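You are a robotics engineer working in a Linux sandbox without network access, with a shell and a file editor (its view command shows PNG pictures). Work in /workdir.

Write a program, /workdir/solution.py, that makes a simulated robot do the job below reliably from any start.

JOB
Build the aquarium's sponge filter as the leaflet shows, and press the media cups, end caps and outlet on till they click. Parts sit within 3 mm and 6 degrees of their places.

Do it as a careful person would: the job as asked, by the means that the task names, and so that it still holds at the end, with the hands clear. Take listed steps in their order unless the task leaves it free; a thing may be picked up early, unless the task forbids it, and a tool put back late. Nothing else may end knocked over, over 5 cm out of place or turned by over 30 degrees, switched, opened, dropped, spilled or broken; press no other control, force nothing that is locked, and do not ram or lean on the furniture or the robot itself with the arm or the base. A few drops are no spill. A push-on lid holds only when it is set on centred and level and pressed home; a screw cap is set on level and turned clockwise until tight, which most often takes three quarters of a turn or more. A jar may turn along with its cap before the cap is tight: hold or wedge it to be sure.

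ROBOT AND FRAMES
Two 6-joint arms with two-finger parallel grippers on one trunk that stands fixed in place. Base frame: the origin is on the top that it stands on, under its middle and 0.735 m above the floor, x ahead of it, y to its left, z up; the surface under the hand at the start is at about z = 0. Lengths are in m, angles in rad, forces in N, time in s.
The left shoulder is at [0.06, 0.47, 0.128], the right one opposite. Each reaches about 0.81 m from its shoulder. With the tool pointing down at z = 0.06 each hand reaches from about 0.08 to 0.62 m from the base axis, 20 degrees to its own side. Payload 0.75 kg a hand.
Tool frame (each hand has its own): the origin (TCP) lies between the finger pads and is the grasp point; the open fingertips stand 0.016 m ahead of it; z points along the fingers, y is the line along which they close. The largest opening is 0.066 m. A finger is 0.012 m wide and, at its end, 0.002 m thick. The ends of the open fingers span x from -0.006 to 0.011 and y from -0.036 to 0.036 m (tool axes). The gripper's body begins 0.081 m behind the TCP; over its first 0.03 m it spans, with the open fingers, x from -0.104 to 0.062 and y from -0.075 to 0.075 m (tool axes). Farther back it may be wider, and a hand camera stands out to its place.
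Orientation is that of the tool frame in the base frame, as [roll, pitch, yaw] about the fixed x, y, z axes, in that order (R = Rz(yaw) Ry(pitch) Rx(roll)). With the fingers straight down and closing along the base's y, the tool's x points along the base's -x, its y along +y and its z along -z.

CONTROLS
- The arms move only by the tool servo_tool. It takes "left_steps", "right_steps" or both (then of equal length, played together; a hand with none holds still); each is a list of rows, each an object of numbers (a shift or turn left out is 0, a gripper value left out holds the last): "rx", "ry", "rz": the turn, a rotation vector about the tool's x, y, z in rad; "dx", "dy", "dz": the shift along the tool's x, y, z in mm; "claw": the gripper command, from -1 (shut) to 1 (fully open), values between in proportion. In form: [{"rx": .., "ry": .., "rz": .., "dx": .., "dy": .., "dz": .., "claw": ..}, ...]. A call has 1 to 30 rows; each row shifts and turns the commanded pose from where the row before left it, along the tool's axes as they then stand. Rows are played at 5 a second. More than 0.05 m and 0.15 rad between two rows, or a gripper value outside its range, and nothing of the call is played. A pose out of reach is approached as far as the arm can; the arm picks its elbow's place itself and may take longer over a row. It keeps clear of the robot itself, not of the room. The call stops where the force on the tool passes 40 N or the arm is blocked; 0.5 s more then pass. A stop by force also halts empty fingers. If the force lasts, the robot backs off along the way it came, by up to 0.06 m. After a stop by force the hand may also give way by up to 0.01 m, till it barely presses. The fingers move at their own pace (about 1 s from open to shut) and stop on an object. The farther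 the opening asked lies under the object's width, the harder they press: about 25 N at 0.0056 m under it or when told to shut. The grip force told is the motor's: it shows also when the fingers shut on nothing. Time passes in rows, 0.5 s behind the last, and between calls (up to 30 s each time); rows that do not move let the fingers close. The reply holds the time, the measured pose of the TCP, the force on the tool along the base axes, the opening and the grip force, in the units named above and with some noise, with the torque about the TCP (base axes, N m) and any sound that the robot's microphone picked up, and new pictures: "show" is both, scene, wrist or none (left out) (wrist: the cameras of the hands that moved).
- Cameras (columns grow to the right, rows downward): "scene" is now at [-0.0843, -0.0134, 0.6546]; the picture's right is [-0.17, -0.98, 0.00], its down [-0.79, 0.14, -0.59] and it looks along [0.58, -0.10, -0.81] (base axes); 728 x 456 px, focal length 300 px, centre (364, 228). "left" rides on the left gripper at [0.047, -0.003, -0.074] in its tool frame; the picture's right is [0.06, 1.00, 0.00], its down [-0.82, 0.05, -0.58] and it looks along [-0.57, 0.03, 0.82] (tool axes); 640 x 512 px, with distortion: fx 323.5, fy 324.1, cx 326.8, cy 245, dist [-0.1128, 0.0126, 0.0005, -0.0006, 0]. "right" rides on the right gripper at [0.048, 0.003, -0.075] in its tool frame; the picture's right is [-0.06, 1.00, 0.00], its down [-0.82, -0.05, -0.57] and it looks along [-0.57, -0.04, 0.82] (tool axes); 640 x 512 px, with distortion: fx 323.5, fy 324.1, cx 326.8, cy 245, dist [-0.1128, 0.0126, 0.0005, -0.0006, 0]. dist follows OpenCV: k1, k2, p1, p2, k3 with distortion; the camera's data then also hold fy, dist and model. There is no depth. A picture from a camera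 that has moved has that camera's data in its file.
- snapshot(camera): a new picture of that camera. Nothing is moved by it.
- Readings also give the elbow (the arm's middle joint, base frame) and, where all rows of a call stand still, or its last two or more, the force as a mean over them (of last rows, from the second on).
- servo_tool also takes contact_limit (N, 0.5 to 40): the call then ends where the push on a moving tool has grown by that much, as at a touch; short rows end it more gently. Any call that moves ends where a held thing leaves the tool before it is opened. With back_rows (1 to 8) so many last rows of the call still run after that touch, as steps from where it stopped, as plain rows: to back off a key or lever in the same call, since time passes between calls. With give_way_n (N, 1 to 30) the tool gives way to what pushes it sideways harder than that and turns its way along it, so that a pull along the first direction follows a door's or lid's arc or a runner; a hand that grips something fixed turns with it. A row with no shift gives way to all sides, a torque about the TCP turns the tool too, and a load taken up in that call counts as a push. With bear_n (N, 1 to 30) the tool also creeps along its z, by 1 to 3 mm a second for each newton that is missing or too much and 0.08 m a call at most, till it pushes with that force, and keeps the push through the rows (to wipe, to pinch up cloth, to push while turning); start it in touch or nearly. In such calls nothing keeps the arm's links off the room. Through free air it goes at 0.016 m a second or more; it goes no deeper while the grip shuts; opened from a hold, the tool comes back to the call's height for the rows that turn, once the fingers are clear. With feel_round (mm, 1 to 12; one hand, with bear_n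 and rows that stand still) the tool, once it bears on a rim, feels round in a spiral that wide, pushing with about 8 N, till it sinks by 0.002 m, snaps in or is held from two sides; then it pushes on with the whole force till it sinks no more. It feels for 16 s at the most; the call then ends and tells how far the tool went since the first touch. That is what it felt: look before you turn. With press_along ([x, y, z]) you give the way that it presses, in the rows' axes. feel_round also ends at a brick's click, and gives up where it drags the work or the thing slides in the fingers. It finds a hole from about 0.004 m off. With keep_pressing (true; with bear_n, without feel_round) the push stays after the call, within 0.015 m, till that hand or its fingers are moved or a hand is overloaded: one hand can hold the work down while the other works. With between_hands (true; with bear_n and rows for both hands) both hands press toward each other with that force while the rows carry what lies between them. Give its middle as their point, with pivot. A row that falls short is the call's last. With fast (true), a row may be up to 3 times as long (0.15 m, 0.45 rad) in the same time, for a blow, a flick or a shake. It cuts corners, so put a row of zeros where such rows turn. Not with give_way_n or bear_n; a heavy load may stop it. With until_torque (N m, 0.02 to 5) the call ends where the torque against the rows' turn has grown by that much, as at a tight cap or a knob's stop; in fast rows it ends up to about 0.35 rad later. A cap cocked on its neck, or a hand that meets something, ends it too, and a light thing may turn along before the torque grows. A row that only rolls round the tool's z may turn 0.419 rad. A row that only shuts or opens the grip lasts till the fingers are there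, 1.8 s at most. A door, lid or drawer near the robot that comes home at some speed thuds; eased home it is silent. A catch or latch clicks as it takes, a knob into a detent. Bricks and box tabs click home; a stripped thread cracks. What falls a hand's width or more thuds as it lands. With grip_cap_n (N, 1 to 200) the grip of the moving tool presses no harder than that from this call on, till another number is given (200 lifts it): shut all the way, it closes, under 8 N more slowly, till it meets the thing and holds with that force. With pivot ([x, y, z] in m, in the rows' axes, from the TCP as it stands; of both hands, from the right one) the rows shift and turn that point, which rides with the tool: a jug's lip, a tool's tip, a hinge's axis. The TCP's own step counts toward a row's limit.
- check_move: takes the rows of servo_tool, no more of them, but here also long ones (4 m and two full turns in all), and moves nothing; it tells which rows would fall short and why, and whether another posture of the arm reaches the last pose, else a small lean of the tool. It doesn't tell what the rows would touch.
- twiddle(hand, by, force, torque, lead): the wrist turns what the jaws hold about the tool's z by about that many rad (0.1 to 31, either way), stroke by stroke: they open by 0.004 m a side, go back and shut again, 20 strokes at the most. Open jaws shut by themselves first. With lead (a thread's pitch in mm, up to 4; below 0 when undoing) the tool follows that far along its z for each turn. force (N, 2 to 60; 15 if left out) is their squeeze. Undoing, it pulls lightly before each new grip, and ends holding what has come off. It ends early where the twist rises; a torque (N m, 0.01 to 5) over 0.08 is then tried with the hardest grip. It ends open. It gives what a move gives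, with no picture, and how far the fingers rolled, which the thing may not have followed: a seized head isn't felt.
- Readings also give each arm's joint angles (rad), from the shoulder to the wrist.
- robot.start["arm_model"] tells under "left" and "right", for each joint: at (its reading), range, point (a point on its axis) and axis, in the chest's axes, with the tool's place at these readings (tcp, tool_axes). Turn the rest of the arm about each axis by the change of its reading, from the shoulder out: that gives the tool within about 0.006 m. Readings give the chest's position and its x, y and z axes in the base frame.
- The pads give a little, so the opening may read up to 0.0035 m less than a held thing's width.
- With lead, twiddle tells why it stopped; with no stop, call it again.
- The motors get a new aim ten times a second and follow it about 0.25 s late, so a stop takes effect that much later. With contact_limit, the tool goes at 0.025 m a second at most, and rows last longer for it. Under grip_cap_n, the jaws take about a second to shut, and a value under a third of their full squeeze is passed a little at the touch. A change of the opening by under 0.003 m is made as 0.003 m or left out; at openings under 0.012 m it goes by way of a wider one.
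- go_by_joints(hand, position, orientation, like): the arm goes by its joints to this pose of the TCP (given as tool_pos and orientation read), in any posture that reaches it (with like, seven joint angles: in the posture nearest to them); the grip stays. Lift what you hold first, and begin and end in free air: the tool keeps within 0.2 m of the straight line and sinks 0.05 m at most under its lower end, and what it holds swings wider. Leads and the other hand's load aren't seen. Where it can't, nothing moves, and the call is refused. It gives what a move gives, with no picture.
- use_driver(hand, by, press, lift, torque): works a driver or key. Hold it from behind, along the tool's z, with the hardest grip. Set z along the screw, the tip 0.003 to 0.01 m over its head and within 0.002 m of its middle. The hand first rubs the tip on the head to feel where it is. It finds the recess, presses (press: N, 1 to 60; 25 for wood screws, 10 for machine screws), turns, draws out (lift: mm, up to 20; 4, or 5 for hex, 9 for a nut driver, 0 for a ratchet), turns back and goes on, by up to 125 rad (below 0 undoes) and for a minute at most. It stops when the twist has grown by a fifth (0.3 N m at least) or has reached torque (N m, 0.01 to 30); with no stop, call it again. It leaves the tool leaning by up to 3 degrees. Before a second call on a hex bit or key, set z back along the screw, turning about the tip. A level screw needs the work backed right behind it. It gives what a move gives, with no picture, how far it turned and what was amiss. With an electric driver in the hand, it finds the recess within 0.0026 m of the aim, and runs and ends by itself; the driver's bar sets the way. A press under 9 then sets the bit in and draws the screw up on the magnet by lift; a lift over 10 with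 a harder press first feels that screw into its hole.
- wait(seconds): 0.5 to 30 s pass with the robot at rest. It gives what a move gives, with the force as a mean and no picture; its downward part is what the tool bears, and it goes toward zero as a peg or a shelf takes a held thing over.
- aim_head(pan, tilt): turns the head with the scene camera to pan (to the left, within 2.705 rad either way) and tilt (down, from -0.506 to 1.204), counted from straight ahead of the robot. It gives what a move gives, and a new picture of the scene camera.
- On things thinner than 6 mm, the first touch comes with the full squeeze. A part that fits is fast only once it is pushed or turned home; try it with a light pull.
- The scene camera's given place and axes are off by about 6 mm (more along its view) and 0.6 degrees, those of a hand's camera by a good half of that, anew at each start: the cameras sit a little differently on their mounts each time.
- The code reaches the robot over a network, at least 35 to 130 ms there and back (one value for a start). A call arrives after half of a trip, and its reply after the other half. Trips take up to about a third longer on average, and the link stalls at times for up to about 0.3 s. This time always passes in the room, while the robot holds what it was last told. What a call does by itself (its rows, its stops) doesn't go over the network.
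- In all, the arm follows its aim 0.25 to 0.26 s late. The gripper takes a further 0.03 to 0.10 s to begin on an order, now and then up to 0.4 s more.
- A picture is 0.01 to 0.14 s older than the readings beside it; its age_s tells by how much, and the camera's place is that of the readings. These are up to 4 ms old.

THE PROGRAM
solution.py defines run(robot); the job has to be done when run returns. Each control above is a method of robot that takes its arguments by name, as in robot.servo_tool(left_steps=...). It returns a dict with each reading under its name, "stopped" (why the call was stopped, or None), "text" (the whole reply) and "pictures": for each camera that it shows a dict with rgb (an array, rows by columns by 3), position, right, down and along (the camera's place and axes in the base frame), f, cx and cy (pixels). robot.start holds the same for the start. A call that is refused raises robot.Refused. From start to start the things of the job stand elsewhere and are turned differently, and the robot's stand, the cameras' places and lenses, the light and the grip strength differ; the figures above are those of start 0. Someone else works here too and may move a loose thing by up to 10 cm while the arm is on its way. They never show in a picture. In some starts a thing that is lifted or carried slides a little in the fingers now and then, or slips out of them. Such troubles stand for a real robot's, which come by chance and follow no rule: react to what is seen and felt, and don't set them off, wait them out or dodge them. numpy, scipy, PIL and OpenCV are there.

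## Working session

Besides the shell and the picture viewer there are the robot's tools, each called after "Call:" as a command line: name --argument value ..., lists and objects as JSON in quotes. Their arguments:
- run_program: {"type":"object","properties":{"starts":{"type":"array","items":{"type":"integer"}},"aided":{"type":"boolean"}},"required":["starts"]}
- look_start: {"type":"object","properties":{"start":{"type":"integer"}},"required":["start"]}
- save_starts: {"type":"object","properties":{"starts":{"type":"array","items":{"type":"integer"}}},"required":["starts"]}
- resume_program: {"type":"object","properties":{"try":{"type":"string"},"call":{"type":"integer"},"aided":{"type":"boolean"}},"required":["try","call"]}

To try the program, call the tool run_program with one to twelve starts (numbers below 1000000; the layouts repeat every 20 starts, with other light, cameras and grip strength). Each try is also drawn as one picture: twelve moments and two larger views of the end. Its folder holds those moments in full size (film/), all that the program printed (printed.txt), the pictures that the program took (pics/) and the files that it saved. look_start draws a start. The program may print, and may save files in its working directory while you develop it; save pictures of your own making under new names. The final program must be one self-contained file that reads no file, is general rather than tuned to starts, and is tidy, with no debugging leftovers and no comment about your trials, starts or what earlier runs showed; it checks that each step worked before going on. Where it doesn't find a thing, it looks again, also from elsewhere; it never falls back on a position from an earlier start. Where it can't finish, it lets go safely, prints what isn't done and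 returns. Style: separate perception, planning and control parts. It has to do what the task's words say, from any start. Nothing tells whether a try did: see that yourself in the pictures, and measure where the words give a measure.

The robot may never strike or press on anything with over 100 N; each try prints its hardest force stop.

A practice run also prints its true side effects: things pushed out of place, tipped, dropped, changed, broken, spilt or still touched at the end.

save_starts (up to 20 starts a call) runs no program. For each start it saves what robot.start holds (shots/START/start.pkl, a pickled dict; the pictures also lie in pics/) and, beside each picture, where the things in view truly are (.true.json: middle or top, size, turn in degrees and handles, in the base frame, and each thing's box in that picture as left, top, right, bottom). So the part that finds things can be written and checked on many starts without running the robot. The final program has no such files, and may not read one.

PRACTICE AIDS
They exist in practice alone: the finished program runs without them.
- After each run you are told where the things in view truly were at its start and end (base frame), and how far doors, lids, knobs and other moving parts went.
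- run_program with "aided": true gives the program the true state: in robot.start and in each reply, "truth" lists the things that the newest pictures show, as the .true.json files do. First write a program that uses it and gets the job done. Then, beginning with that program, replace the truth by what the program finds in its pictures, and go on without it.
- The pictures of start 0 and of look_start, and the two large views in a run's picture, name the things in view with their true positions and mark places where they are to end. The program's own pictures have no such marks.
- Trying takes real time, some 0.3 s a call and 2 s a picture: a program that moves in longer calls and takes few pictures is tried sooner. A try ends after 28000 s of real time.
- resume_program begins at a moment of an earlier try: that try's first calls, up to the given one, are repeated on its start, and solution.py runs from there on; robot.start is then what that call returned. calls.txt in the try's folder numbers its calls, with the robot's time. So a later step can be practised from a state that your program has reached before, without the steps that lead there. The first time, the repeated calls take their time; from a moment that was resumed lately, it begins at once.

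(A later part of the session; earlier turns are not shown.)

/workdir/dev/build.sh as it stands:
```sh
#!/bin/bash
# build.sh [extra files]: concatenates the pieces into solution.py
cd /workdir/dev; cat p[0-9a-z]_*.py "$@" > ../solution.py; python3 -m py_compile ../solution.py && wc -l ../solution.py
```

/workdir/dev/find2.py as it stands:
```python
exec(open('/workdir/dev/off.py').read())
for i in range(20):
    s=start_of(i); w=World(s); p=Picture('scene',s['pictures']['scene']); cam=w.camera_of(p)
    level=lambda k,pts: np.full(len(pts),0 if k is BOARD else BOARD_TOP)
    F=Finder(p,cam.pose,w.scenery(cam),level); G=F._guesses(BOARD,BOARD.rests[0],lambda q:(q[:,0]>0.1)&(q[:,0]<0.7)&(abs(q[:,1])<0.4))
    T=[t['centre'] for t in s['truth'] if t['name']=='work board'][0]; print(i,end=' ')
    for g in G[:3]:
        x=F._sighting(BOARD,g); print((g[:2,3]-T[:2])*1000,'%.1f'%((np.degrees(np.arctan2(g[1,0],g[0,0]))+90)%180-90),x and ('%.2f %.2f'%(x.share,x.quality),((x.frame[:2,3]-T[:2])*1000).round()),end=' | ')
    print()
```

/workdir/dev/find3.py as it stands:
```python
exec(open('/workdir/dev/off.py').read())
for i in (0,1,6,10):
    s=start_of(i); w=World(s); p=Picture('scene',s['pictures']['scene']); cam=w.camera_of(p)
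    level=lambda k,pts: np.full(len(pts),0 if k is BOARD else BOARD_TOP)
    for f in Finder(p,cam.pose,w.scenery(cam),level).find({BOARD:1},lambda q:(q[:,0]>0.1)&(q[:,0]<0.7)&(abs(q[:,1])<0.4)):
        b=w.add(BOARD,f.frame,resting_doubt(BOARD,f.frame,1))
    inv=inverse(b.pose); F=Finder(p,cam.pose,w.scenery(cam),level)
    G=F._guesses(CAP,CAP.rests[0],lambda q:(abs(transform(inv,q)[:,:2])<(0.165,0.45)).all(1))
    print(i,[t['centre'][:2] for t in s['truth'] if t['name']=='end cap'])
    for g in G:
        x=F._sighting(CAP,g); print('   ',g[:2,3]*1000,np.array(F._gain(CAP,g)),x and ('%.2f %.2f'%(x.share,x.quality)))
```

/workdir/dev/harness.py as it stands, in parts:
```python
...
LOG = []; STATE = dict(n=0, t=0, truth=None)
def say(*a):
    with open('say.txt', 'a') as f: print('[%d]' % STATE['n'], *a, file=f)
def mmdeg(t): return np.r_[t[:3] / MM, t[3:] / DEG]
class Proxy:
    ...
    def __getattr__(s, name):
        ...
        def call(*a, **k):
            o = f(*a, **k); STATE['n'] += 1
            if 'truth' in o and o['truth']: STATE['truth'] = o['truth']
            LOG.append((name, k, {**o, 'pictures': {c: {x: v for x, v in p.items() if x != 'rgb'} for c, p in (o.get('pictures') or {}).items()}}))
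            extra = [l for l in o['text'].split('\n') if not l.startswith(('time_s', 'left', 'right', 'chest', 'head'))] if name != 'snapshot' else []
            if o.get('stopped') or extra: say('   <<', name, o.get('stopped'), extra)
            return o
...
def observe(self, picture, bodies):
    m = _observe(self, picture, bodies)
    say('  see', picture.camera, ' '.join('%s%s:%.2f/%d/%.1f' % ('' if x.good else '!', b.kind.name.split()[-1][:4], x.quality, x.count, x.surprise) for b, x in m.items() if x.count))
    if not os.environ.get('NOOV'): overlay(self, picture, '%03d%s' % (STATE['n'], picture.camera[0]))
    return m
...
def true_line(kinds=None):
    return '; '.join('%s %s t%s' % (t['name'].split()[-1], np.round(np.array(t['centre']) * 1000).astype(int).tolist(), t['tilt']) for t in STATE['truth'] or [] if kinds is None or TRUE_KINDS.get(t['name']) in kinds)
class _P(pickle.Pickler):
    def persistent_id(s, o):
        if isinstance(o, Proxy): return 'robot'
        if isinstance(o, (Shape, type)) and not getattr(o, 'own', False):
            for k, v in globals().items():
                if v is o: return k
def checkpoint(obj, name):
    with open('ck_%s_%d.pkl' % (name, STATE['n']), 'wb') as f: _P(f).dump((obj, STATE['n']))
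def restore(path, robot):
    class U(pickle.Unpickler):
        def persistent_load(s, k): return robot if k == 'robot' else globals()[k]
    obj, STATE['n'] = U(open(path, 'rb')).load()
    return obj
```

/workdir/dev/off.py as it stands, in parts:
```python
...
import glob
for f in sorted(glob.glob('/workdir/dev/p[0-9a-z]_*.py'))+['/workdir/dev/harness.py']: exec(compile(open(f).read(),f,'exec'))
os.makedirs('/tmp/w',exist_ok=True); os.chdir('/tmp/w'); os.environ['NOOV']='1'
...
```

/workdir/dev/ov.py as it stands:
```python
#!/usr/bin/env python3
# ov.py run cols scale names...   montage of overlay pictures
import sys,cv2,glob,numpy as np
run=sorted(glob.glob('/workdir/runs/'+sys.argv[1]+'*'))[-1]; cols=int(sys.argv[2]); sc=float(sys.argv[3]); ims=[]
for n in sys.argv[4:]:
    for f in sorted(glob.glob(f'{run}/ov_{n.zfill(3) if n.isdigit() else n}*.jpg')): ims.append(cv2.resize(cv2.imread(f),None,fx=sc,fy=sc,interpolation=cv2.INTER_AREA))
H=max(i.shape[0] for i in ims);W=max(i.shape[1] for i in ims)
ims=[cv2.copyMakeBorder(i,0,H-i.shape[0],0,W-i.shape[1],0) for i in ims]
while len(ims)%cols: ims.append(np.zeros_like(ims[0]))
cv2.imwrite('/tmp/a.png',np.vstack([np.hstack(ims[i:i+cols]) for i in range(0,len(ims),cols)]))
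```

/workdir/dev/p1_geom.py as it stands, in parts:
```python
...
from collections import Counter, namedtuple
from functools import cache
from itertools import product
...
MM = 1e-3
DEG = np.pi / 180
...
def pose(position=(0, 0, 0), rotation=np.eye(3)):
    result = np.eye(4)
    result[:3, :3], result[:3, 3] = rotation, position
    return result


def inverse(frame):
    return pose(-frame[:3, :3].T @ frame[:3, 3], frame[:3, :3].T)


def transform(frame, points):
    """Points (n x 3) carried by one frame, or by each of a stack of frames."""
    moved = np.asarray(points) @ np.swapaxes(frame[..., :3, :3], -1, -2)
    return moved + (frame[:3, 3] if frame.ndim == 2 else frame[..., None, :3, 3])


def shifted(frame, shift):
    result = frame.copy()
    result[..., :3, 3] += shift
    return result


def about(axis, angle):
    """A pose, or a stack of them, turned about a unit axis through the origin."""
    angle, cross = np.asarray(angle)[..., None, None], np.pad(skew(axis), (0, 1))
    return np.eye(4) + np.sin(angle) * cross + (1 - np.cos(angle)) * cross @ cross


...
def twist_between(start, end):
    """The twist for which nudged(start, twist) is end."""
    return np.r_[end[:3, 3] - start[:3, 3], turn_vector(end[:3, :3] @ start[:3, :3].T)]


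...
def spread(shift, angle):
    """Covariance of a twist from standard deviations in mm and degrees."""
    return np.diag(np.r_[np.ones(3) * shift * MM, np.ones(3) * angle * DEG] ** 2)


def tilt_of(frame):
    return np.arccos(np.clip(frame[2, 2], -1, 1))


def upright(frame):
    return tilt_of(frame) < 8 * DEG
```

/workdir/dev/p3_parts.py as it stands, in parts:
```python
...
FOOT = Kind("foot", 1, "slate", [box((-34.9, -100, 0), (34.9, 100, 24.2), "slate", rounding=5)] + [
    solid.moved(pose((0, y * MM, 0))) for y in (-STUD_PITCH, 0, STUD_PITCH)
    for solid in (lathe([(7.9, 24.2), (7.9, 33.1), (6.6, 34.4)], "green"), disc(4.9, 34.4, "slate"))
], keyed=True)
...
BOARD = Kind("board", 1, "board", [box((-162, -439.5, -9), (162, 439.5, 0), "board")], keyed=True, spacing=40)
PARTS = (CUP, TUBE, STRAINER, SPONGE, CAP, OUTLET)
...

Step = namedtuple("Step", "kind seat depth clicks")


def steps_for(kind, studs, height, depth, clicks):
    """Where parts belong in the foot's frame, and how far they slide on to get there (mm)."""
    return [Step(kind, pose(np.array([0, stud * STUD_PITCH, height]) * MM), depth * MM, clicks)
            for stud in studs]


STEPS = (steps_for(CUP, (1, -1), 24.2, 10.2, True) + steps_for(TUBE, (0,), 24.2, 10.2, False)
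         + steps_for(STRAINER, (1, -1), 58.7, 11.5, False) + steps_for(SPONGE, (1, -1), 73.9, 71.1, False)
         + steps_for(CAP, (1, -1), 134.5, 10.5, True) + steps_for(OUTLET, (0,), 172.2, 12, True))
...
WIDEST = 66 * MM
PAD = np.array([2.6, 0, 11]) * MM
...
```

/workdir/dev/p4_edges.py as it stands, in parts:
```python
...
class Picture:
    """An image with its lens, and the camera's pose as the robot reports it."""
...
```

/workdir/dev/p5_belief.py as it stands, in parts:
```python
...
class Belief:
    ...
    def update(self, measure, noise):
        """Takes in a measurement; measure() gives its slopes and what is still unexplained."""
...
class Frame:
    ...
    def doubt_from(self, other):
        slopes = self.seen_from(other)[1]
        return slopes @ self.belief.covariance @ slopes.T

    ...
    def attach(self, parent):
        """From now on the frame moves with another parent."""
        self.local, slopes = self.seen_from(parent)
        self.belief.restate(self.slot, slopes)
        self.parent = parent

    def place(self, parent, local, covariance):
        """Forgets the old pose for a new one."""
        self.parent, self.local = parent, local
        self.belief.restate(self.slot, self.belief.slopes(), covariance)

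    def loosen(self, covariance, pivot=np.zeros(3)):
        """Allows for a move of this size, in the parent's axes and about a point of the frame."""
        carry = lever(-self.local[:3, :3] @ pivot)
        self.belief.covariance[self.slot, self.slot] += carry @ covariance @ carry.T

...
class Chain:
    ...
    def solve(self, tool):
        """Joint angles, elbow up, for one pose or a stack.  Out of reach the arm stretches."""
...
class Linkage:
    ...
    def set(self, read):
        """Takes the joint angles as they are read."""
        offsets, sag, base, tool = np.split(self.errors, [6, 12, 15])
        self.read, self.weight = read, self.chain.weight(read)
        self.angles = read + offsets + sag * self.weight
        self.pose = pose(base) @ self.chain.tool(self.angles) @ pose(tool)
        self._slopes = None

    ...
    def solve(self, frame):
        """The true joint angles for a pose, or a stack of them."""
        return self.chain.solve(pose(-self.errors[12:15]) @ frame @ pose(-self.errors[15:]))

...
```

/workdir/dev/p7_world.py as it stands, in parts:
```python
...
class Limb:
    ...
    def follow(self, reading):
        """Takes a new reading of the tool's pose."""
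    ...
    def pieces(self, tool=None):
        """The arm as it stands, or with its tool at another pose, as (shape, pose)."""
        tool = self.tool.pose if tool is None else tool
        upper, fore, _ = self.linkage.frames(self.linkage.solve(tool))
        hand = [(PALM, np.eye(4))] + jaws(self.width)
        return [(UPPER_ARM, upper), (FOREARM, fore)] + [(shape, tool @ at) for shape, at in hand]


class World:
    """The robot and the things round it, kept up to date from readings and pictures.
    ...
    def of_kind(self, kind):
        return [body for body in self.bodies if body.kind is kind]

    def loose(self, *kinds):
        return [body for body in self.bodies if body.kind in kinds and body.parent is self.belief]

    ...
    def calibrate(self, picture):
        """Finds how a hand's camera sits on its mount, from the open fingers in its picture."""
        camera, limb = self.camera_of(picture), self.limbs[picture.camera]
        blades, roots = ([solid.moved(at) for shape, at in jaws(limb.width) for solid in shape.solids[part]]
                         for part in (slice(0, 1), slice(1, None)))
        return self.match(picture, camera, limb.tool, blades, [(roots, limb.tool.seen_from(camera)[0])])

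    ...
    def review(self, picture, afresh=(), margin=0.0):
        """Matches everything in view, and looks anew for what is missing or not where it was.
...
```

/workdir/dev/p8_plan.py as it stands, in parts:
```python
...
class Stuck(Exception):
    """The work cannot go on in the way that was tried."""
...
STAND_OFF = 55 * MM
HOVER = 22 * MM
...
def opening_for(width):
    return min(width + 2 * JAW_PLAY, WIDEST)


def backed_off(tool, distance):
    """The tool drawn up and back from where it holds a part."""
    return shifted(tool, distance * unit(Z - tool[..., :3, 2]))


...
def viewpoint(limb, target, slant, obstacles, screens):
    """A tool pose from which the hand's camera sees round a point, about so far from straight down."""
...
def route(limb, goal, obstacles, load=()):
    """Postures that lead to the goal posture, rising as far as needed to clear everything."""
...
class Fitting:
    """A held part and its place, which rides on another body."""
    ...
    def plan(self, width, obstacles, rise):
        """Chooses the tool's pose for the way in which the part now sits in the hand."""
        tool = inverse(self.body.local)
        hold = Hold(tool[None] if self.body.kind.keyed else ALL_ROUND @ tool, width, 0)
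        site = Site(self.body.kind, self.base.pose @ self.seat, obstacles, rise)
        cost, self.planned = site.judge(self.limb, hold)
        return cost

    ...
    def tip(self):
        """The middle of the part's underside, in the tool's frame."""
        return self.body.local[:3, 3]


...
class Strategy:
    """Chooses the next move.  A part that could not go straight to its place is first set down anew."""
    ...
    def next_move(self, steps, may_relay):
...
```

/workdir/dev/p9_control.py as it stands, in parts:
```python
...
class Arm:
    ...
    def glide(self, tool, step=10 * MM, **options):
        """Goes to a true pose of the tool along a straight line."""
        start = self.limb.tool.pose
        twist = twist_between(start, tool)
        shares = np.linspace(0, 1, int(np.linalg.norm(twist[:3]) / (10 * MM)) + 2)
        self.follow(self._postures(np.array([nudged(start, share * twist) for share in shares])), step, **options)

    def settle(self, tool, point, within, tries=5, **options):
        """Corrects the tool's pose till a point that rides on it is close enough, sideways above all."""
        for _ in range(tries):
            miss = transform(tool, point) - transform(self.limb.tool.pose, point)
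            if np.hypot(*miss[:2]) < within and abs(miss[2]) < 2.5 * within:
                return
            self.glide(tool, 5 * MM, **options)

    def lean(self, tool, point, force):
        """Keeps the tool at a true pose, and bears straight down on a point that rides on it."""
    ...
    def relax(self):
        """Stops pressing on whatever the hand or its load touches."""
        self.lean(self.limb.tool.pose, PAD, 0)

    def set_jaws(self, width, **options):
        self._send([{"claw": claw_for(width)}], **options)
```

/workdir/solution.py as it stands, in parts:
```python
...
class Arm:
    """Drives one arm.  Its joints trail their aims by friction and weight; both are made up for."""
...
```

```bash
cd /workdir/dev; cat > pa_job.py <<'E'


# ======================================================================
# Control, part 2: the job, step by step.
# ======================================================================

class Job:
    """Fetches one part after another, puts it on, and sees that it sits."""

    MOST_MOVES = 40
    PUSHES = (4, 9, 14, 18, 22)

    def __init__(self, robot):
        self.robot, self.world = robot, World(robot.start)
        self.arms = {limb: Arm(robot, limb) for limb in self.world.limbs.values()}
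        self.strategy = Strategy(self.world)
        self.fitted, self.relays = {}, Counter()

    @property
    def foot(self):
        return self.world.of_kind(FOOT)[0]

    def open_steps(self):
        return [step for step in STEPS if step not in self.fitted]

    def other(self, limb):
        return next(each for each in self.arms if each is not limb)

    # ---- looking

    def picture(self, camera):
        return Picture(camera, self.robot.snapshot(camera=camera)["pictures"][camera])

    def go_watch(self, limb, target, slant, keep_off=()):
        """Brings a hand's camera to where it sees a point.  Tells whether there is such a place."""
        things = self.world.things([limb])
        tool = viewpoint(limb, target, slant, things + list(keep_off), things)
        if tool is not None:
            self.travel(limb, tool)
        return tool is not None

    def survey(self):
        world = self.world
        pictures = {camera: Picture(camera, data) for camera, data in self.robot.start["pictures"].items()}
        for side in world.limbs:
            world.calibrate(pictures[side])
        world.review(pictures["scene"])
        for side in world.limbs:
            world.observe(pictures[side], world.bodies)
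        self.overlook()
        for limb in self.arms:
            for across in (0.12, 0.3):
                target = np.array([0.4, np.sign(limb.chain.shoulder[1]) * across, 0.07])
                if self.go_watch(limb, target, 25 * DEG):
                    unsure = [body for body in world.loose(*PARTS) if not upright(body.pose) or body.kind.keyed]
                    world.review(self.picture(limb.side), unsure)
            self.park(limb)

    def overlook(self):
        """Clears the view and looks over the whole board."""
        for limb in self.arms:
            self.park(limb)
        for body in self.world.loose(*PARTS):
            body.loosen(spread(np.array([0.5, 0.5, 0]), np.array([0, 0, 1])))
        self.world.review(self.picture("scene"))

    def examine(self, limb, body):
        """Has a close look at a loose part, and at what stands round it."""
        if self.go_watch(limb, transform(body.pose, body.kind.centre), 30 * DEG):
            self.world.review(self.picture(limb.side), [body])

    def sight(self, limbs, body):
        """Measures a held part, and the work beneath it, with some hands' cameras."""
        work = [each for each in self.world.bodies if self.foot in (each, each.parent)]
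        seen = False
        for limb in limbs:
            matches = self.world.observe(self.picture(limb.side), set(work + [body]))
            seen |= body in matches and matches[body].good
        return seen

    # ---- moving

    def travel(self, limb, tool, width=None):
        held = [body for body in self.world.bodies if body.parent is limb.tool]
        load = [(body.kind, body.local) for body in held]
        corners = route(limb, limb.linkage.solve(tool), self.world.things([limb] + held), load)
        self.arms[limb].follow(corners, 30 * MM, width=width)

    def park(self, limb):
        side = np.sign(limb.chain.shoulder[1])
        tool = pose([0.24, side * 0.36, 0.24]) @ about(Z, -side * 40 * DEG) @ about(Y, 170 * DEG)
        if np.abs(tool - limb.tool.pose).max() > 0.05:
            self.travel(limb, tool, WIDEST)

    # ---- handling

    def take(self, move):
        """Grips a loose part and lifts it."""
        body, carry = move.body, move.carry
        limb, arm, grasp = carry.limb, self.arms[carry.limb], inverse(body.pose) @ carry.take
        self.travel(limb, backed_off(carry.take, STAND_OFF), opening_for(carry.width))
        for distance, within in ((STAND_OFF, 2.5 * MM), (0.35 * STAND_OFF, 1.5 * MM), (0, 1 * MM)):
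            seen = self.world.review(self.picture(limb.side))
            shift = twist_between(carry.take, body.pose @ grasp)
            if body not in seen or np.linalg.norm(shift[:3]) > 8 * MM or np.linalg.norm(shift[3:]) > 12 * DEG:
                raise Stuck("the %s is not where it was" % body.kind.name)
            arm.settle(backed_off(body.pose @ grasp, distance), PAD, within)
        arm.set_jaws(0)
        if abs(limb.width - carry.width) > 5 * MM:
            raise Stuck("the %s was missed" % body.kind.name)
        body.attach(limb.tool)
        arm.glide(shifted(limb.tool.pose, 30 * MM * Z))
        self.allow_slip(body, 1.5, 3)
        if not self.sight([limb], body):
            raise Stuck("the %s is not seen in the hand" % body.kind.name)

    @staticmethod
    def allow_slip(body, shift, angle):
        body.loosen(spread(shift, angle), transform(inverse(body.local), PAD))

    def bring(self, move, base, seat, depth):
        """Carries the held part over its place."""
        limb = move.carry.limb
        fitting = Fitting(limb, move.body, base, seat)
        obstacles = self.world.things([move.body], limbs=False)
        fitting.planned = move.carry.put
        fitting.plan(move.carry.width, obstacles, depth + HOVER)
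        self.travel(limb, fitting.tool(depth + HOVER))
        return fitting

    def set_down(self, move):
        """Sets the held part down on a free spot of the board."""
        board = self.world.of_kind(BOARD)[0]
        fitting = self.bring(move, board, inverse(board.pose) @ move.spot, 0)
        arm = self.arms[fitting.limb]
        self.allow_slip(move.body, 1.5, 3)
        self.world.observe(self.picture(fitting.limb.side), self.world.bodies)
        arm.settle(fitting.tool(6 * MM), fitting.tip(), 2 * MM)
        arm.glide(fitting.tool(-2 * MM), 2.5 * MM, free=False)
        self.let_go(move, self.world.belief)

    def let_go(self, move, parent):
        limb = move.carry.limb
        arm = self.arms[limb]
        arm.relax()
        move.body.attach(parent)
        arm.set_jaws(opening_for(move.carry.width))
        move.body.loosen(spread(1.5, 2))
        arm.glide(backed_off(limb.tool.pose, STAND_OFF))

    def put_on(self, move):
        """Puts the held part on its place and presses it home."""
        step, body, limb = move.step, move.body, move.carry.limb
        arm, helper = self.arms[limb], self.other(limb)
        fitting = self.bring(move, self.foot, step.seat, step.depth)
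        sweep = limb.pieces(fitting.tool(0)) + limb.pieces(backed_off(fitting.tool(0), STAND_OFF))
        mouth = transform(self.foot.pose @ step.seat, step.depth * Z)
        watchers = [limb] + [helper] * self.go_watch(helper, mouth, 60 * DEG, sweep)
        for _ in range(4):
            self.line_up(fitting, step, watchers)
            if self.enter(fitting, step):
                break
            arm.glide(fitting.tool(step.depth + 10 * MM))
            self.loosen_work()
        else:
            raise Stuck("the %s does not go on" % body.kind.name)
        clicked = self.press(fitting, step)
        self.loosen_work()
        self.allow_slip(body, 1.5, 1.5)
        self.sight(watchers, body)
        self.let_go(move, self.foot)
        self.loosen_work()
        self.sight(watchers, body)
        self.fitted[step] = body

    def loosen_work(self):
        self.foot.loosen(spread(np.array([1, 1, 0]), np.array([0, 0, 0.7])))
        for body in self.fitted.values():
            body.loosen(spread(0.2, 0.4))

    def line_up(self, fitting, step, watchers):
        arm = self.arms[fitting.limb]
        for slip, height, within in ((1.5, 10 * MM, 1.5 * MM), (0.5, 4 * MM, 0.5 * MM)):
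            self.allow_slip(fitting.body, slip, 2 * slip)
            if not self.sight(watchers, fitting.body):
                raise Stuck("the %s is not seen in the hand" % step.kind.name)
            arm.settle(fitting.tool(step.depth + height), fitting.tip(), within)

    def enter(self, fitting, step):
        """Lowers the part past the mouth of its place.  Tells whether it went in."""
        arm = self.arms[fitting.limb]
        arm.glide(fitting.tool(step.depth - 7 * MM), 2.5 * MM, free=False)
        if fitting.height() > step.depth - 3 * MM:
            arm.lean(fitting.tool(fitting.height()), fitting.tip(), 4)
        return fitting.height() < step.depth - 3 * MM

    def press(self, fitting, step):
        arm = self.arms[fitting.limb]
        clicks = arm.clicks
        if step.depth > 20 * MM:
            arm.glide(fitting.tool(3 * MM), 5 * MM, free=False)
        for force in self.PUSHES:
            arm.lean(fitting.tool(max(fitting.height(), 0)), fitting.tip(), force)
            if arm.clicks > clicks or not step.clicks and force > 10:
                break
        return arm.clicks > clicks

    def advance(self):
        """Makes the next move."""
        self.overlook()
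        examined = []
        while True:
            move = self.strategy.next_move(self.open_steps(), lambda body: self.relays[body] < 3)
            if move.carry.limb is None:
                raise Stuck("there is no way to take a %s" % move.step.kind.name)
            if move.body in examined:
                break
            examined.append(move.body)
            self.park(self.other(move.carry.limb))
            self.examine(move.carry.limb, move.body)
        self.park(self.other(move.carry.limb))
        self.take(move)
        if move.spot is None:
            self.put_on(move)
        else:
            self.relays[move.body] += 1
            self.set_down(move)

    def run(self):
        self.survey()
        for _ in range(self.MOST_MOVES):
            if not self.open_steps():
                break
            self.advance()
        self.overlook()


def run(robot):
    Job(robot).run()
E
python3 - <<'E'
s=open('p3_parts.py').read()
old=s[s.index('Step = namedtuple'):s.index('def steps_for')]
s=s.replace(old,'''
@dataclass(eq=False)
class Step:
    kind: Kind
    seat: np.ndarray
    depth: float
    clicks: bool


''')
open('p3_parts.py','w').write(s)
s=open('p1_geom.py').read()
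s=s.replace("from functools","from dataclasses import dataclass\nfrom functools",1)
open('p1_geom.py','w').write(s)
s=open('harness.py').read()
s=s.replace('''        if isinstance(o, (Shape, type)) and not getattr(o, 'own', False):''','''        if isinstance(o, Step): return 'STEPS[%d]' % STEPS.index(o)
        if isinstance(o, (Shape, type)) and not getattr(o, 'own', False):''').replace("else globals()[k]","else eval(k)")
s=s.replace("if not l.startswith(('time_s', 'left', 'right', 'chest', 'head'))","if not l.startswith(('time_s', 'left', 'right', 'chest', 'head', 'stops so', 'stopped'))")
s=s.replace("o = f(*a, **k); STATE['n'] += 1","o = f(*a, **k); STATE['n'] += 1; STATE['last'] = o")
s+='''
def nm(b): return b.kind.name.split()[-1][:4]
def wrap(cls, name, before=None, after=None):
    f = getattr(cls, name)
    def g(self, *a, **k):
        if before: before(self, *a, **k)
        r = f(self, *a, **k)
        if after: after(self, r, *a, **k)
        return r
    setattr(cls, name, g)
def rel(body, base, seat):
    T = inverse(base.pose @ seat) @ body.pose
    return np.r_[T[:3, 3] / MM, T[:2, 2] / DEG, np.arctan2(T[1, 0], T[0, 0]) / DEG if body.kind.keyed else 0].round(1)
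def armlog(tag):
    def f(arm, r, *a, **k):
        o = STATE['last']; h = arm.limb.side; ft = STATE.get('fit')
        if ft and ft.limb is arm.limb and ft.body.parent is arm.limb.tool and ft.height() < 0.1:
            say('    ', tag, a[2] if tag == 'lean' else '', rel(ft.body, ft.base, ft.seat), 'F', o[h + '_ft_force'], 'w', o[h + '_width'])
    return f
def install():
    wrap(World, '_take_in', after=lambda w, b, p, c, s, *a: say('   found', nm(b), (transform(b.pose, b.kind.centre) / MM).round(), 't%d' % (tilt_of(b.pose) / DEG), '%.2f/%.2f' % (s.share, s.quality)))
    wrap(Arm, 'glide', after=armlog('glide')); wrap(Arm, 'lean', after=armlog('lean'))
    wrap(Arm, 'set_jaws', after=lambda a, r, w, **k: say('   jaws', round(w / MM), '->', a.limb.width, STATE['last'][a.limb.side + '_grip_force']))
    wrap(Job, 'take', before=lambda j, m: say('TAKE', nm(m.body), m.carry.limb.side, 'cost %.1f slants %d %d w %d' % (m.carry.cost, 180 - tilt_of(m.carry.take) / DEG, 180 - tilt_of(m.carry.put) / DEG, m.carry.width / MM), 'relay' if m.spot is not None else '', true_line([m.body.kind])),
         after=lambda j, r, m: say('  in hand', mmdeg(twist_between(inverse(m.carry.take) @ STATE.get('p0', m.body.pose), m.body.local)).round(1), true_line([m.body.kind])))
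    wrap(Job, 'take', before=lambda j, m: STATE.update(p0=m.body.pose))
    wrap(Job, 'bring', after=lambda j, r, *a: STATE.update(fit=r))
    def sighted(j, r, limbs, body):
        ft = STATE.get('fit')
        if ft and ft.body is body: say('   sight', r, rel(body, ft.base, ft.seat), 'sd', mmdeg(np.sqrt(np.diag(body.doubt_from(ft.base)))).round(2), true_line([body.kind, FOOT]))
    wrap(Job, 'sight', after=sighted)
    wrap(Job, 'advance', before=lambda j: (checkpoint(j, 'adv'), say('ADVANCE', len(j.fitted), 't', STATE['last']['time_s'], 'cpu %.0f' % time.process_time())))
def run(robot):
    install(); proxy = Proxy(robot); STATE['last'] = robot.start
    try:
        if RESUME: j = restore(RESUME, proxy); j.survey = lambda: None
        else: j = Job(proxy)
        try: j.run()
        finally: j.__dict__.pop('survey', None)
    except Exception: say(traceback.format_exc()); print(traceback.format_exc()[-300:])
    finally: pickle.dump(LOG, open('log.pkl', 'wb'))
RESUME = None
'''
s=s.replace("def checkpoint(obj, name):\n","def checkpoint(obj, name):\n    obj.__dict__.pop('survey', None)\n")
open('harness.py','w').write(s)
E
mkdir -p old; mv exp1.py exp2.py ba*.py ba.pkl lag?.py base.py offline.py errmodel.py show_ba.py fit_finger.py col1.py find2.py find3.py old/; ./build.sh harness.py
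```

```text
1874 ../solution.pymv: cannot stat 'base.py': No such file or directory
```

Call:
run_program --starts '[1]' --aided true

```text
start 1: the program ran to its end; ended at 111 s after 49 calls; force stops 0; side effects: none; picture: runs/010_start1/film.png
truly, at the start (base frame, m): strainer middle [0.494, -0.144, 0.052], turned -117.0 degrees; filter sponge middle [0.422, 0.326, 0.039], turned -179.0 degrees; strainer middle [0.412, -0.146, 0.052], turned -29.0 degrees; filter sponge middle [0.341, -0.263, 0.039], turned -89.0 degrees; lift tube middle [0.469, 0.055, 0.089], turned -90.0 degrees; media cup middle [0.345, 0.153, 0.032], turned 41.0 degrees; end cap middle [0.372, 0.27, 0.018], turned -11.0 degrees; media cup middle [0.286, -0.163, 0.032], turned 108.0 degrees; end cap middle [0.437, -0.353, 0.018], turned 145.0 degrees; outlet middle [0.415, -0.1, 0.021], turned -3.0 degrees; weighted filter foot middle [0.34, -0.015, 0.026], turned -90.0 degrees; work board middle [0.362, -0.015, 0.012], turned -90.0 degrees; leaflet middle [0.658, 0.015, 0.133], turned -92.0 degrees
truly, at the end (base frame, m): strainer middle [0.494, -0.144, 0.052], turned -117.0 degrees; filter sponge middle [0.422, 0.326, 0.039], turned -179.0 degrees; strainer middle [0.412, -0.146, 0.052], turned -29.0 degrees; filter sponge middle [0.341, -0.263, 0.039], turned -89.0 degrees; lift tube middle [0.469, 0.055, 0.089], turned -90.0 degrees; media cup middle [0.338, 0.051, 0.056], turned 41.0 degrees; end cap middle [0.372, 0.27, 0.018], turned -11.0 degrees; media cup middle [0.286, -0.163, 0.032], turned 108.0 degrees; end cap middle [0.437, -0.353, 0.018], turned 145.0 degrees; outlet middle [0.415, -0.099, 0.021], turned -3.0 degrees; weighted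 filter foot middle [0.338, -0.013, 0.026], turned -90.0 degrees; work board middle [0.362, -0.015, 0.012], turned -90.0 degrees; leaflet middle [0.658, 0.015, 0.133], turned -92.0 degrees
wrap(Job, 'advance', before=lambda j: (checkpoint(j, 'adv'), say('ADVANCE', len(j.fitted), 't', STATE['last']['time_s'], 'cpu %.0f' % time.process_time())))
                                                                                                    ~~~~~~~~~~~~~^^^^^^^^^^
KeyError: 'time_s'
```

```bash
cd /workdir/dev; wc -l p*_*.py harness.py; sed -i "s/STATE\['last'\]\['time_s'\]/STATE.get('t')/; s/STATE\['last'\] = o$/STATE['last'] = o; STATE['t'] = o.get('time_s', STATE['t'])/" harness.py; cut -c1-260 ../runs/010_start1/say.txt
```

```text
  106 p1_geom.py
  101 p2_solid.py
  136 p3_parts.py
  237 p4_edges.py
  214 p5_belief.py
  146 p6_find.py
  202 p7_world.py
  290 p8_plan.py
  105 p9_control.py
  239 pa_job.py
   98 harness.py
 1874 total
[0]   see scene 
[0]   see scene boar:0.95/376/1.4
[0]    found boar [373.  -3.   5.] t0 0.67/0.92
[0]   see scene foot:0.89/146/0.6
[0]    found foot [347.  -4.  26.] t0 0.59/0.89
[0]   see scene spon:1.00/61/0.5
[0]    found spon [ 348. -252.   39.] t0 0.85/1.00
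[0]   see scene spon:1.00/58/0.3
[0]    found spon [426. 340.  39.] t0 0.78/1.00
[0]   see scene cup:0.89/65/0.5
[0]    found cup [ 291. -152.   32.] t0 0.46/0.91
[0]   see scene cup:0.82/59/0.3
[0]    found cup [349. 166.  32.] t0 0.48/0.81
[0]   see scene bloc:0.90/44/0.2
[0]    found bloc [ 406. -173.   16.] t0 0.76/0.97
[0]   see scene bloc:0.92/32/0.5
[0]    found bloc [405. 169.  16.] t0 0.73/0.81
[0]   see scene stra:0.96/37/0.4
[0]    found stra [ 416. -134.   52.] t0 0.71/0.95
[0]   see scene stra:1.00/32/0.3
[0]    found stra [ 498. -131.   52.] t0 0.64/1.00
[0]   see scene outl:0.93/37/0.7
[0]    found outl [419. -87.  21.] t88 0.66/0.94
[0]   see scene cap:1.00/22/0.2
[0]    found cap [374. 284.  18.] t0 0.48/1.00
[0]   see scene cap:1.00/19/0.9
[0]    found cap [ 438. -337.   24.] t78 0.39/1.00
[0]   see left boar:0.90/55/1.1 foot:0.96/267/4.8 spon:0.96/78/1.8 cup:0.73/149/0.9 cup:0.77/73/0.7 stra:0.94/96/1.8 bloc:0.97/102/1.9 bloc:0.94/90/2.5 outl:0.79/73/2.8 cap:1.00/55/1.1
[0]   see right boar:0.99/242/1.3 foot:0.96/280/3.9 spon:0.99/140/3.2 !cup:0.34/138/1.8 bloc:0.91/103/1.2 outl:0.81/64/1.5 bloc:0.90/77/3.8 stra:0.87/74/1.3 stra:0.99/72/1.3 cup:0.93/43/1.1
[3]   see scene boar:0.96/397/1.8 foot:0.91/137/0.7 spon:1.00/59/0.3 spon:1.00/58/0.5 cup:0.91/53/0.4 cup:0.88/56/0.6 bloc:0.90/30/0.4 bloc:0.97/42/0.4 stra:1.00/38/0.7 stra:0.98/35/0.5 outl:0.93/26/0.2 cap:1.00/22/0.3 cap:1.00/20/0.7
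[3]   see scene tube:1.00/59/0.3
[3]    found tube [466.  60.  89.] t0 0.44/1.00
[5]   see left boar:0.96/238/0.9 foot:0.98/301/2.5 tube:0.80/284/2.3 bloc:0.73/162/1.1 stra:0.93/89/1.1
[7]   see left boar:0.99/261/2.0 cup:0.83/98/3.7 spon:0.97/258/5.0 foot:0.99/51/2.1 bloc:0.84/133/2.5 cap:0.86/92/0.9
[10]   see right boar:0.99/239/0.5 foot:0.96/343/1.3 tube:0.94/214/1.6 stra:0.85/64/0.8 outl:0.83/116/2.6 stra:0.91/139/2.5 bloc:0.66/102/1.0
[10]   see right outl:0.84/115/1.5
[10]    found outl [414. -97.  21.] t86 0.80/0.85
[12]   see right boar:0.98/239/2.0 foot:0.99/106/1.9 spon:0.98/200/5.2 stra:0.59/25/0.8 bloc:0.72/129/2.7 cup:0.81/30/1.4 stra:0.85/83/0.9 outl:0.79/25/1.0 !cap:0.43/79/6.6
[12]   see right cap:0.98/80/0.9
[12]    found cap [ 438. -349.   18.] t0 0.54/0.98
[13] ADVANCE 0 t 41.7 cpu 14
[14]   see scene boar:0.96/394/2.3 foot:0.89/140/0.6 spon:1.00/57/0.5 spon:1.00/58/0.4 cup:0.90/54/0.4 cup:0.88/57/0.6 tube:1.00/59/0.3 bloc:0.90/31/0.2 bloc:0.95/42/0.2 stra:0.97/37/0.9 stra:0.99/35/0.5 outl:0.91/35/0.6 cap:1.00/22/0.4 cap:1.00/20/0.7
[16]   see left boar:0.98/178/0.4 foot:0.95/99/4.8 cup:0.70/166/3.9 tube:0.78/270/4.5 bloc:0.96/143/2.0 stra:0.93/39/2.7 stra:0.96/86/1.4 outl:0.85/69/3.2 cap:0.99/42/1.2
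[16]   see left cup:0.71/167/1.9
[16]    found cup [343. 157.  32.] t0 0.59/0.72
[16] TAKE cup left cost 0.2 slants 19 19 w 50  cup [345, 153, 32] t0; cup [286, -163, 32] t0
[18]   see left boar:0.98/234/2.1 foot:0.95/214/0.9 cup:0.74/166/1.9 tube:0.80/267/1.8 bloc:0.95/160/1.6 stra:0.94/75/1.4 stra:0.96/84/0.7 outl:0.82/73/0.9 bloc:0.88/50/1.8 cap:0.98/21/0.7
[19]   see left boar:0.98/232/1.3 foot:0.94/218/2.2 cup:0.74/168/1.0 tube:0.79/266/1.0 bloc:0.93/162/1.2 stra:0.94/73/0.9 stra:0.96/84/1.0 outl:0.83/74/0.7 bloc:0.89/50/0.9 cap:0.99/21/0.5
[21]   see left boar:0.96/122/1.0 foot:0.90/150/1.2 cup:0.68/139/1.3 tube:0.79/245/1.1 bloc:0.92/132/2.0 stra:0.90/82/0.8 stra:0.93/90/0.5 outl:0.82/81/1.2 bloc:0.83/47/1.6 cap:0.98/29/0.6
[24]    jaws 0 -> 0.0483 32.9
[26]   see left foot:0.95/78/5.5 cup:0.62/163/5.3
[26]   in hand [ 3.6  0.2  7.5 -0.2  0.5  0.2] cup [347, 154, 54] t0; cup [286, -163, 32] t0
[29]   see left foot:0.88/121/2.1 cup:0.68/123/1.2
[30]   see right foot:0.88/353/1.7 cup:0.72/142/2.5
[30]    sight True [ 1.9 -1.9 32.7 -0.8  0.7  0. ] sd [0.2  0.27 0.22 0.21 0.18 1.05] cup [341, 49, 89] t0; cup [286, -163, 32] t0; foot [340, -15, 26] t0
[31]      glide  [-0.8 -0.4 19.   0.2  0.1  0. ] F [0.1, 1.4, 2.4] w 0.048
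[32]   see left foot:0.81/141/2.4 cup:0.63/111/1.0
[33]   see right foot:0.85/352/1.8 cup:0.78/147/3.6
[33]    sight True [-1.4  0.3 19.3  0.5 -0.5  0. ] sd [0.17 0.25 0.17 0.23 0.17 0.87] cup [338, 50, 75] t1; cup [286, -163, 32] t0; foot [340, -15, 26] t0
[34]      glide  [-0.4  0.8 12.4  0.2 -0.2  0. ] F [4.2, -6.3, 1.5] w 0.048
[35]      glide  [ 1.  -0.1 15.1 -0.  -0.   0. ] F [-1.6, 2.5, -6.1] w 0.048
[36]      glide  [ 0.1 -0.9 15.2  0.1  0.2  0. ] F [4.8, -8.3, 1.9] w 0.048
[37]      glide  [-0.7  0.6 12.5  0.1 -0.1  0. ] F [5.4, -7.6, 1.8] w 0.048
[38]      glide  [-0.8  0.7 13.6  0.2 -0.2  0. ] F [-3.1, 4.4, -4.5] w 0.048
[39]      glide  [ 0.9  0.1  3.4 -0.2  0.1  0. ] F [1.9, -2.7, 4.6] w 0.048
[40]      lean 4 [ 0.7  0.2  1.6 -0.1  0.   0. ] F [1.8, -3.8, 8.2] w 0.048
[41]      lean 9 [ 0.7  0.4  1.4 -0.1 -0.   0. ] F [1.7, -2.5, 14.7] w 0.048
[42]    << servo_tool None ['heard: snap']
[42]      lean 14 [-0.3  1.8  0.4  0.1 -0.4  0. ] F [1.3, -2.7, 18.2] w 0.048
[43]   see left foot:0.88/165/2.0 cup:0.72/118/1.1
[44]   see right foot:0.83/266/5.1 cup:0.57/109/2.1
[44]    sight True [ 1.1  1.7 -0.  -1.4  0.1  0. ] sd [0.19 0.24 0.18 0.16 0.16 0.99] cup [338, 51, 56] t0; cup [286, -163, 32] t0; foot [339, -13, 26] t0
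[45]      lean 0 [ 1.4  1.7 -0.2 -1.5 -0.1  0. ] F [-0.3, 1.6, -0.8] w 0.048
[46]    jaws 63 -> 0.063 0.0
[48]   see left foot:0.87/245/3.9 cup:0.77/100/0.3
[49]   see right foot:0.83/264/1.5 cup:0.63/111/3.6
[49]    sight True [ 0.7  1.6 -0.2 -1.1 -0.2  0. ] sd [0.2  0.26 0.18 0.19 0.19 1.29] cup [338, 51, 56] t0; cup [286, -163, 32] t0; foot [338, -13, 26] t0
[49] Traceback (most recent call last):
  File "solution.py", line 1870, in run
    try: j.run()
         ~~~~~^^
  File "solution.py", line 1771, in run
    self.advance()
    ~~~~~~~~~~~~^^
  File "solution.py", line 1838, in g
    if before: before(self, *a, **k)
               ~~~~~~^^^^^^^^^^^^^^^
  File "solution.py", line 1864, in <lambda>
    wrap(Job, 'advance', before=lambda j: (checkpoint(j, 'adv'), say('ADVANCE', len(j.fitted), 't', STATE['last']['time_s'], 'cpu %.0f' % time.process_time())))
                                                                                                    ~~~~~~~~~~~~~^^^^^^^^^^
KeyError: 'time_s'
```

```bash
cd /workdir/dev; ./ov.py 010 2 0.72 33 44 48 49
```

```text
(no output)
```

View /tmp/a.png

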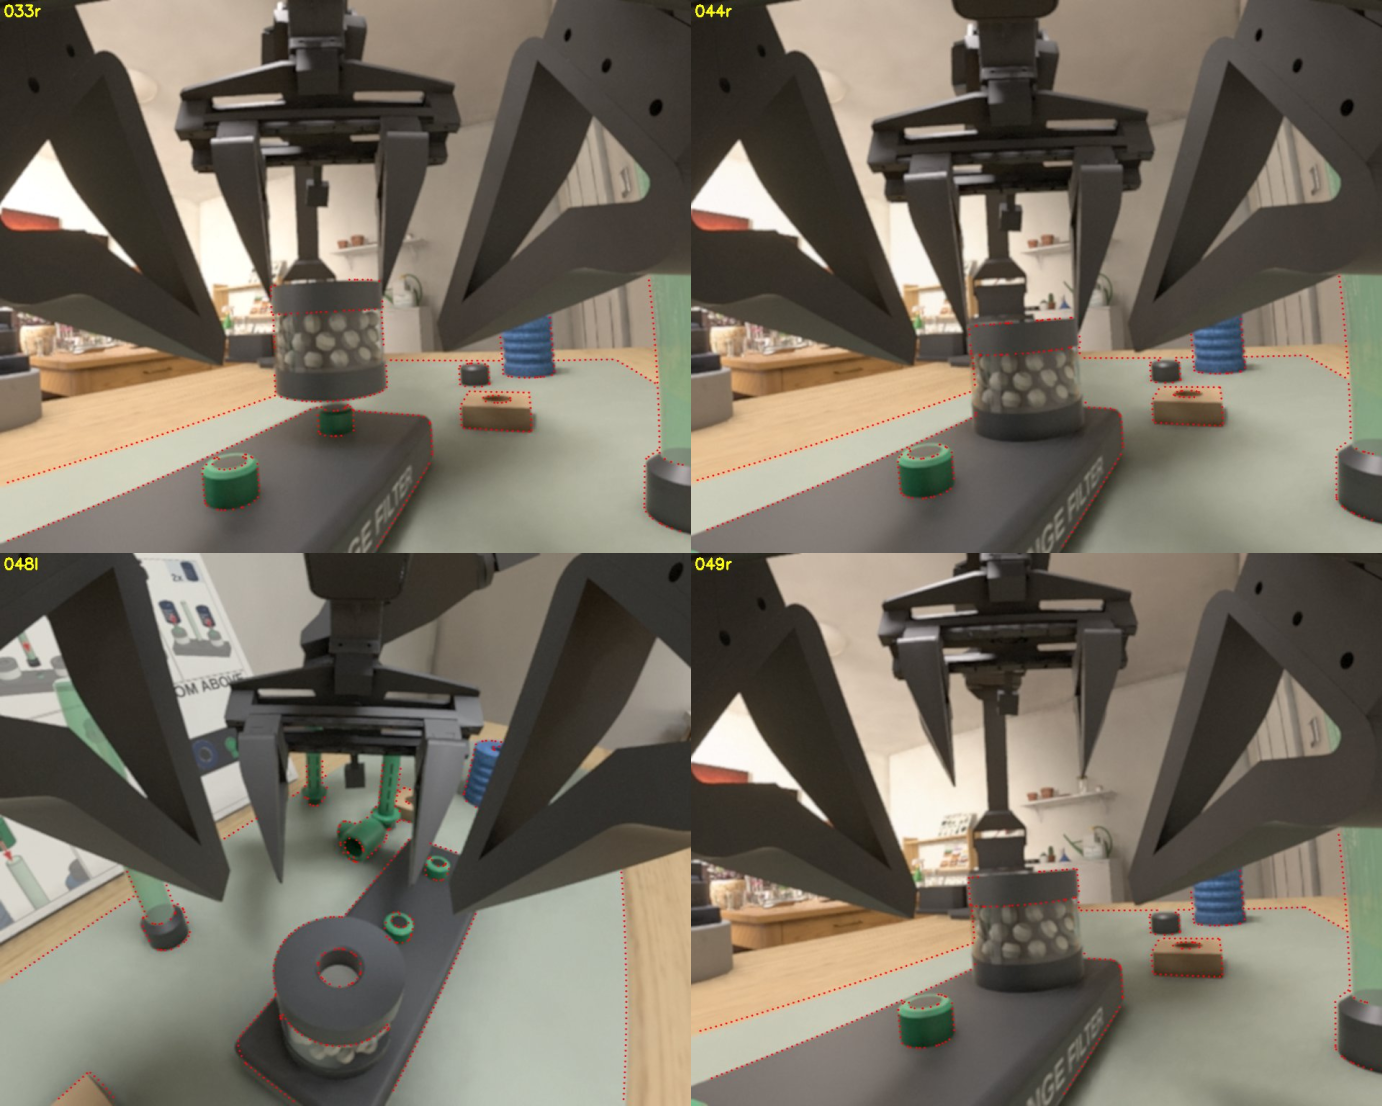

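```bash
cd /workdir/dev; python3 - <<'E'
s=open('harness.py').read()
s=s.replace('''    say('  see', picture.camera, ' '.join(''','''    if len(bodies) > 1: say('  see', picture.camera, ' '.join(''').replace("for b, x in m.items() if x.count))","for b, x in m.items() if x.count and (len(bodies) < 13 and b.parent is not self.belief or not x.good or x.surprise > 4)))")
open('harness.py','w').write(s)
E
./build.sh harness.py
```

```text
1874 ../solution.py
```

Call:
run_program --starts '[1]' --aided true

```text
start 1: the program ran to its end; ended at 80 s after 26 calls; force stops 0; side effects: none; picture: runs/011_start1/film.png
truly, at the start (base frame, m): strainer middle [0.494, -0.144, 0.052], turned -117.0 degrees; filter sponge middle [0.422, 0.326, 0.039], turned -179.0 degrees; strainer middle [0.412, -0.146, 0.052], turned -29.0 degrees; filter sponge middle [0.341, -0.263, 0.039], turned -89.0 degrees; lift tube middle [0.469, 0.055, 0.089], turned -90.0 degrees; media cup middle [0.345, 0.153, 0.032], turned 41.0 degrees; end cap middle [0.372, 0.27, 0.018], turned -11.0 degrees; media cup middle [0.286, -0.163, 0.032], turned 108.0 degrees; end cap middle [0.437, -0.353, 0.018], turned 145.0 degrees; outlet middle [0.415, -0.1, 0.021], turned -3.0 degrees; weighted filter foot middle [0.34, -0.015, 0.026], turned -90.0 degrees; work board middle [0.362, -0.015, 0.012], turned -90.0 degrees; leaflet middle [0.658, 0.015, 0.133], turned -92.0 degrees
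truly, at the end (base frame, m): strainer middle [0.494, -0.144, 0.052], turned -117.0 degrees; filter sponge middle [0.422, 0.326, 0.039], turned -179.0 degrees; strainer middle [0.412, -0.146, 0.052], turned -29.0 degrees; filter sponge middle [0.341, -0.263, 0.039], turned -89.0 degrees; lift tube middle [0.469, 0.055, 0.089], turned -90.0 degrees; media cup middle [0.341, 0.118, 0.032], turned 21.0 degrees; end cap middle [0.372, 0.27, 0.018], turned -11.0 degrees; media cup middle [0.286, -0.163, 0.032], turned 108.0 degrees; end cap middle [0.437, -0.353, 0.018], turned 145.0 degrees; outlet middle [0.415, -0.1, 0.021], turned -3.0 degrees; weighted filter foot middle [0.34, -0.015, 0.026], turned -90.0 degrees; work board middle [0.362, -0.015, 0.012], turned -90.0 degrees; leaflet middle [0.658, 0.015, 0.133], turned -92.0 degrees
~~~~~^^^^^^^^^^^^^^^^^^^^^^^^^^^^^^^^^^^^^^^^^^^^^^^^^^^^^^^^^
  File "solution.py", line 1487, in _play
    raise Stuck("the %s arm %s" % (self.limb.side, stopped))
<run_path>.Stuck: the left arm stopped in row 7 (left hand): the held thing left the tool; the commanded pose is now the measured one
```

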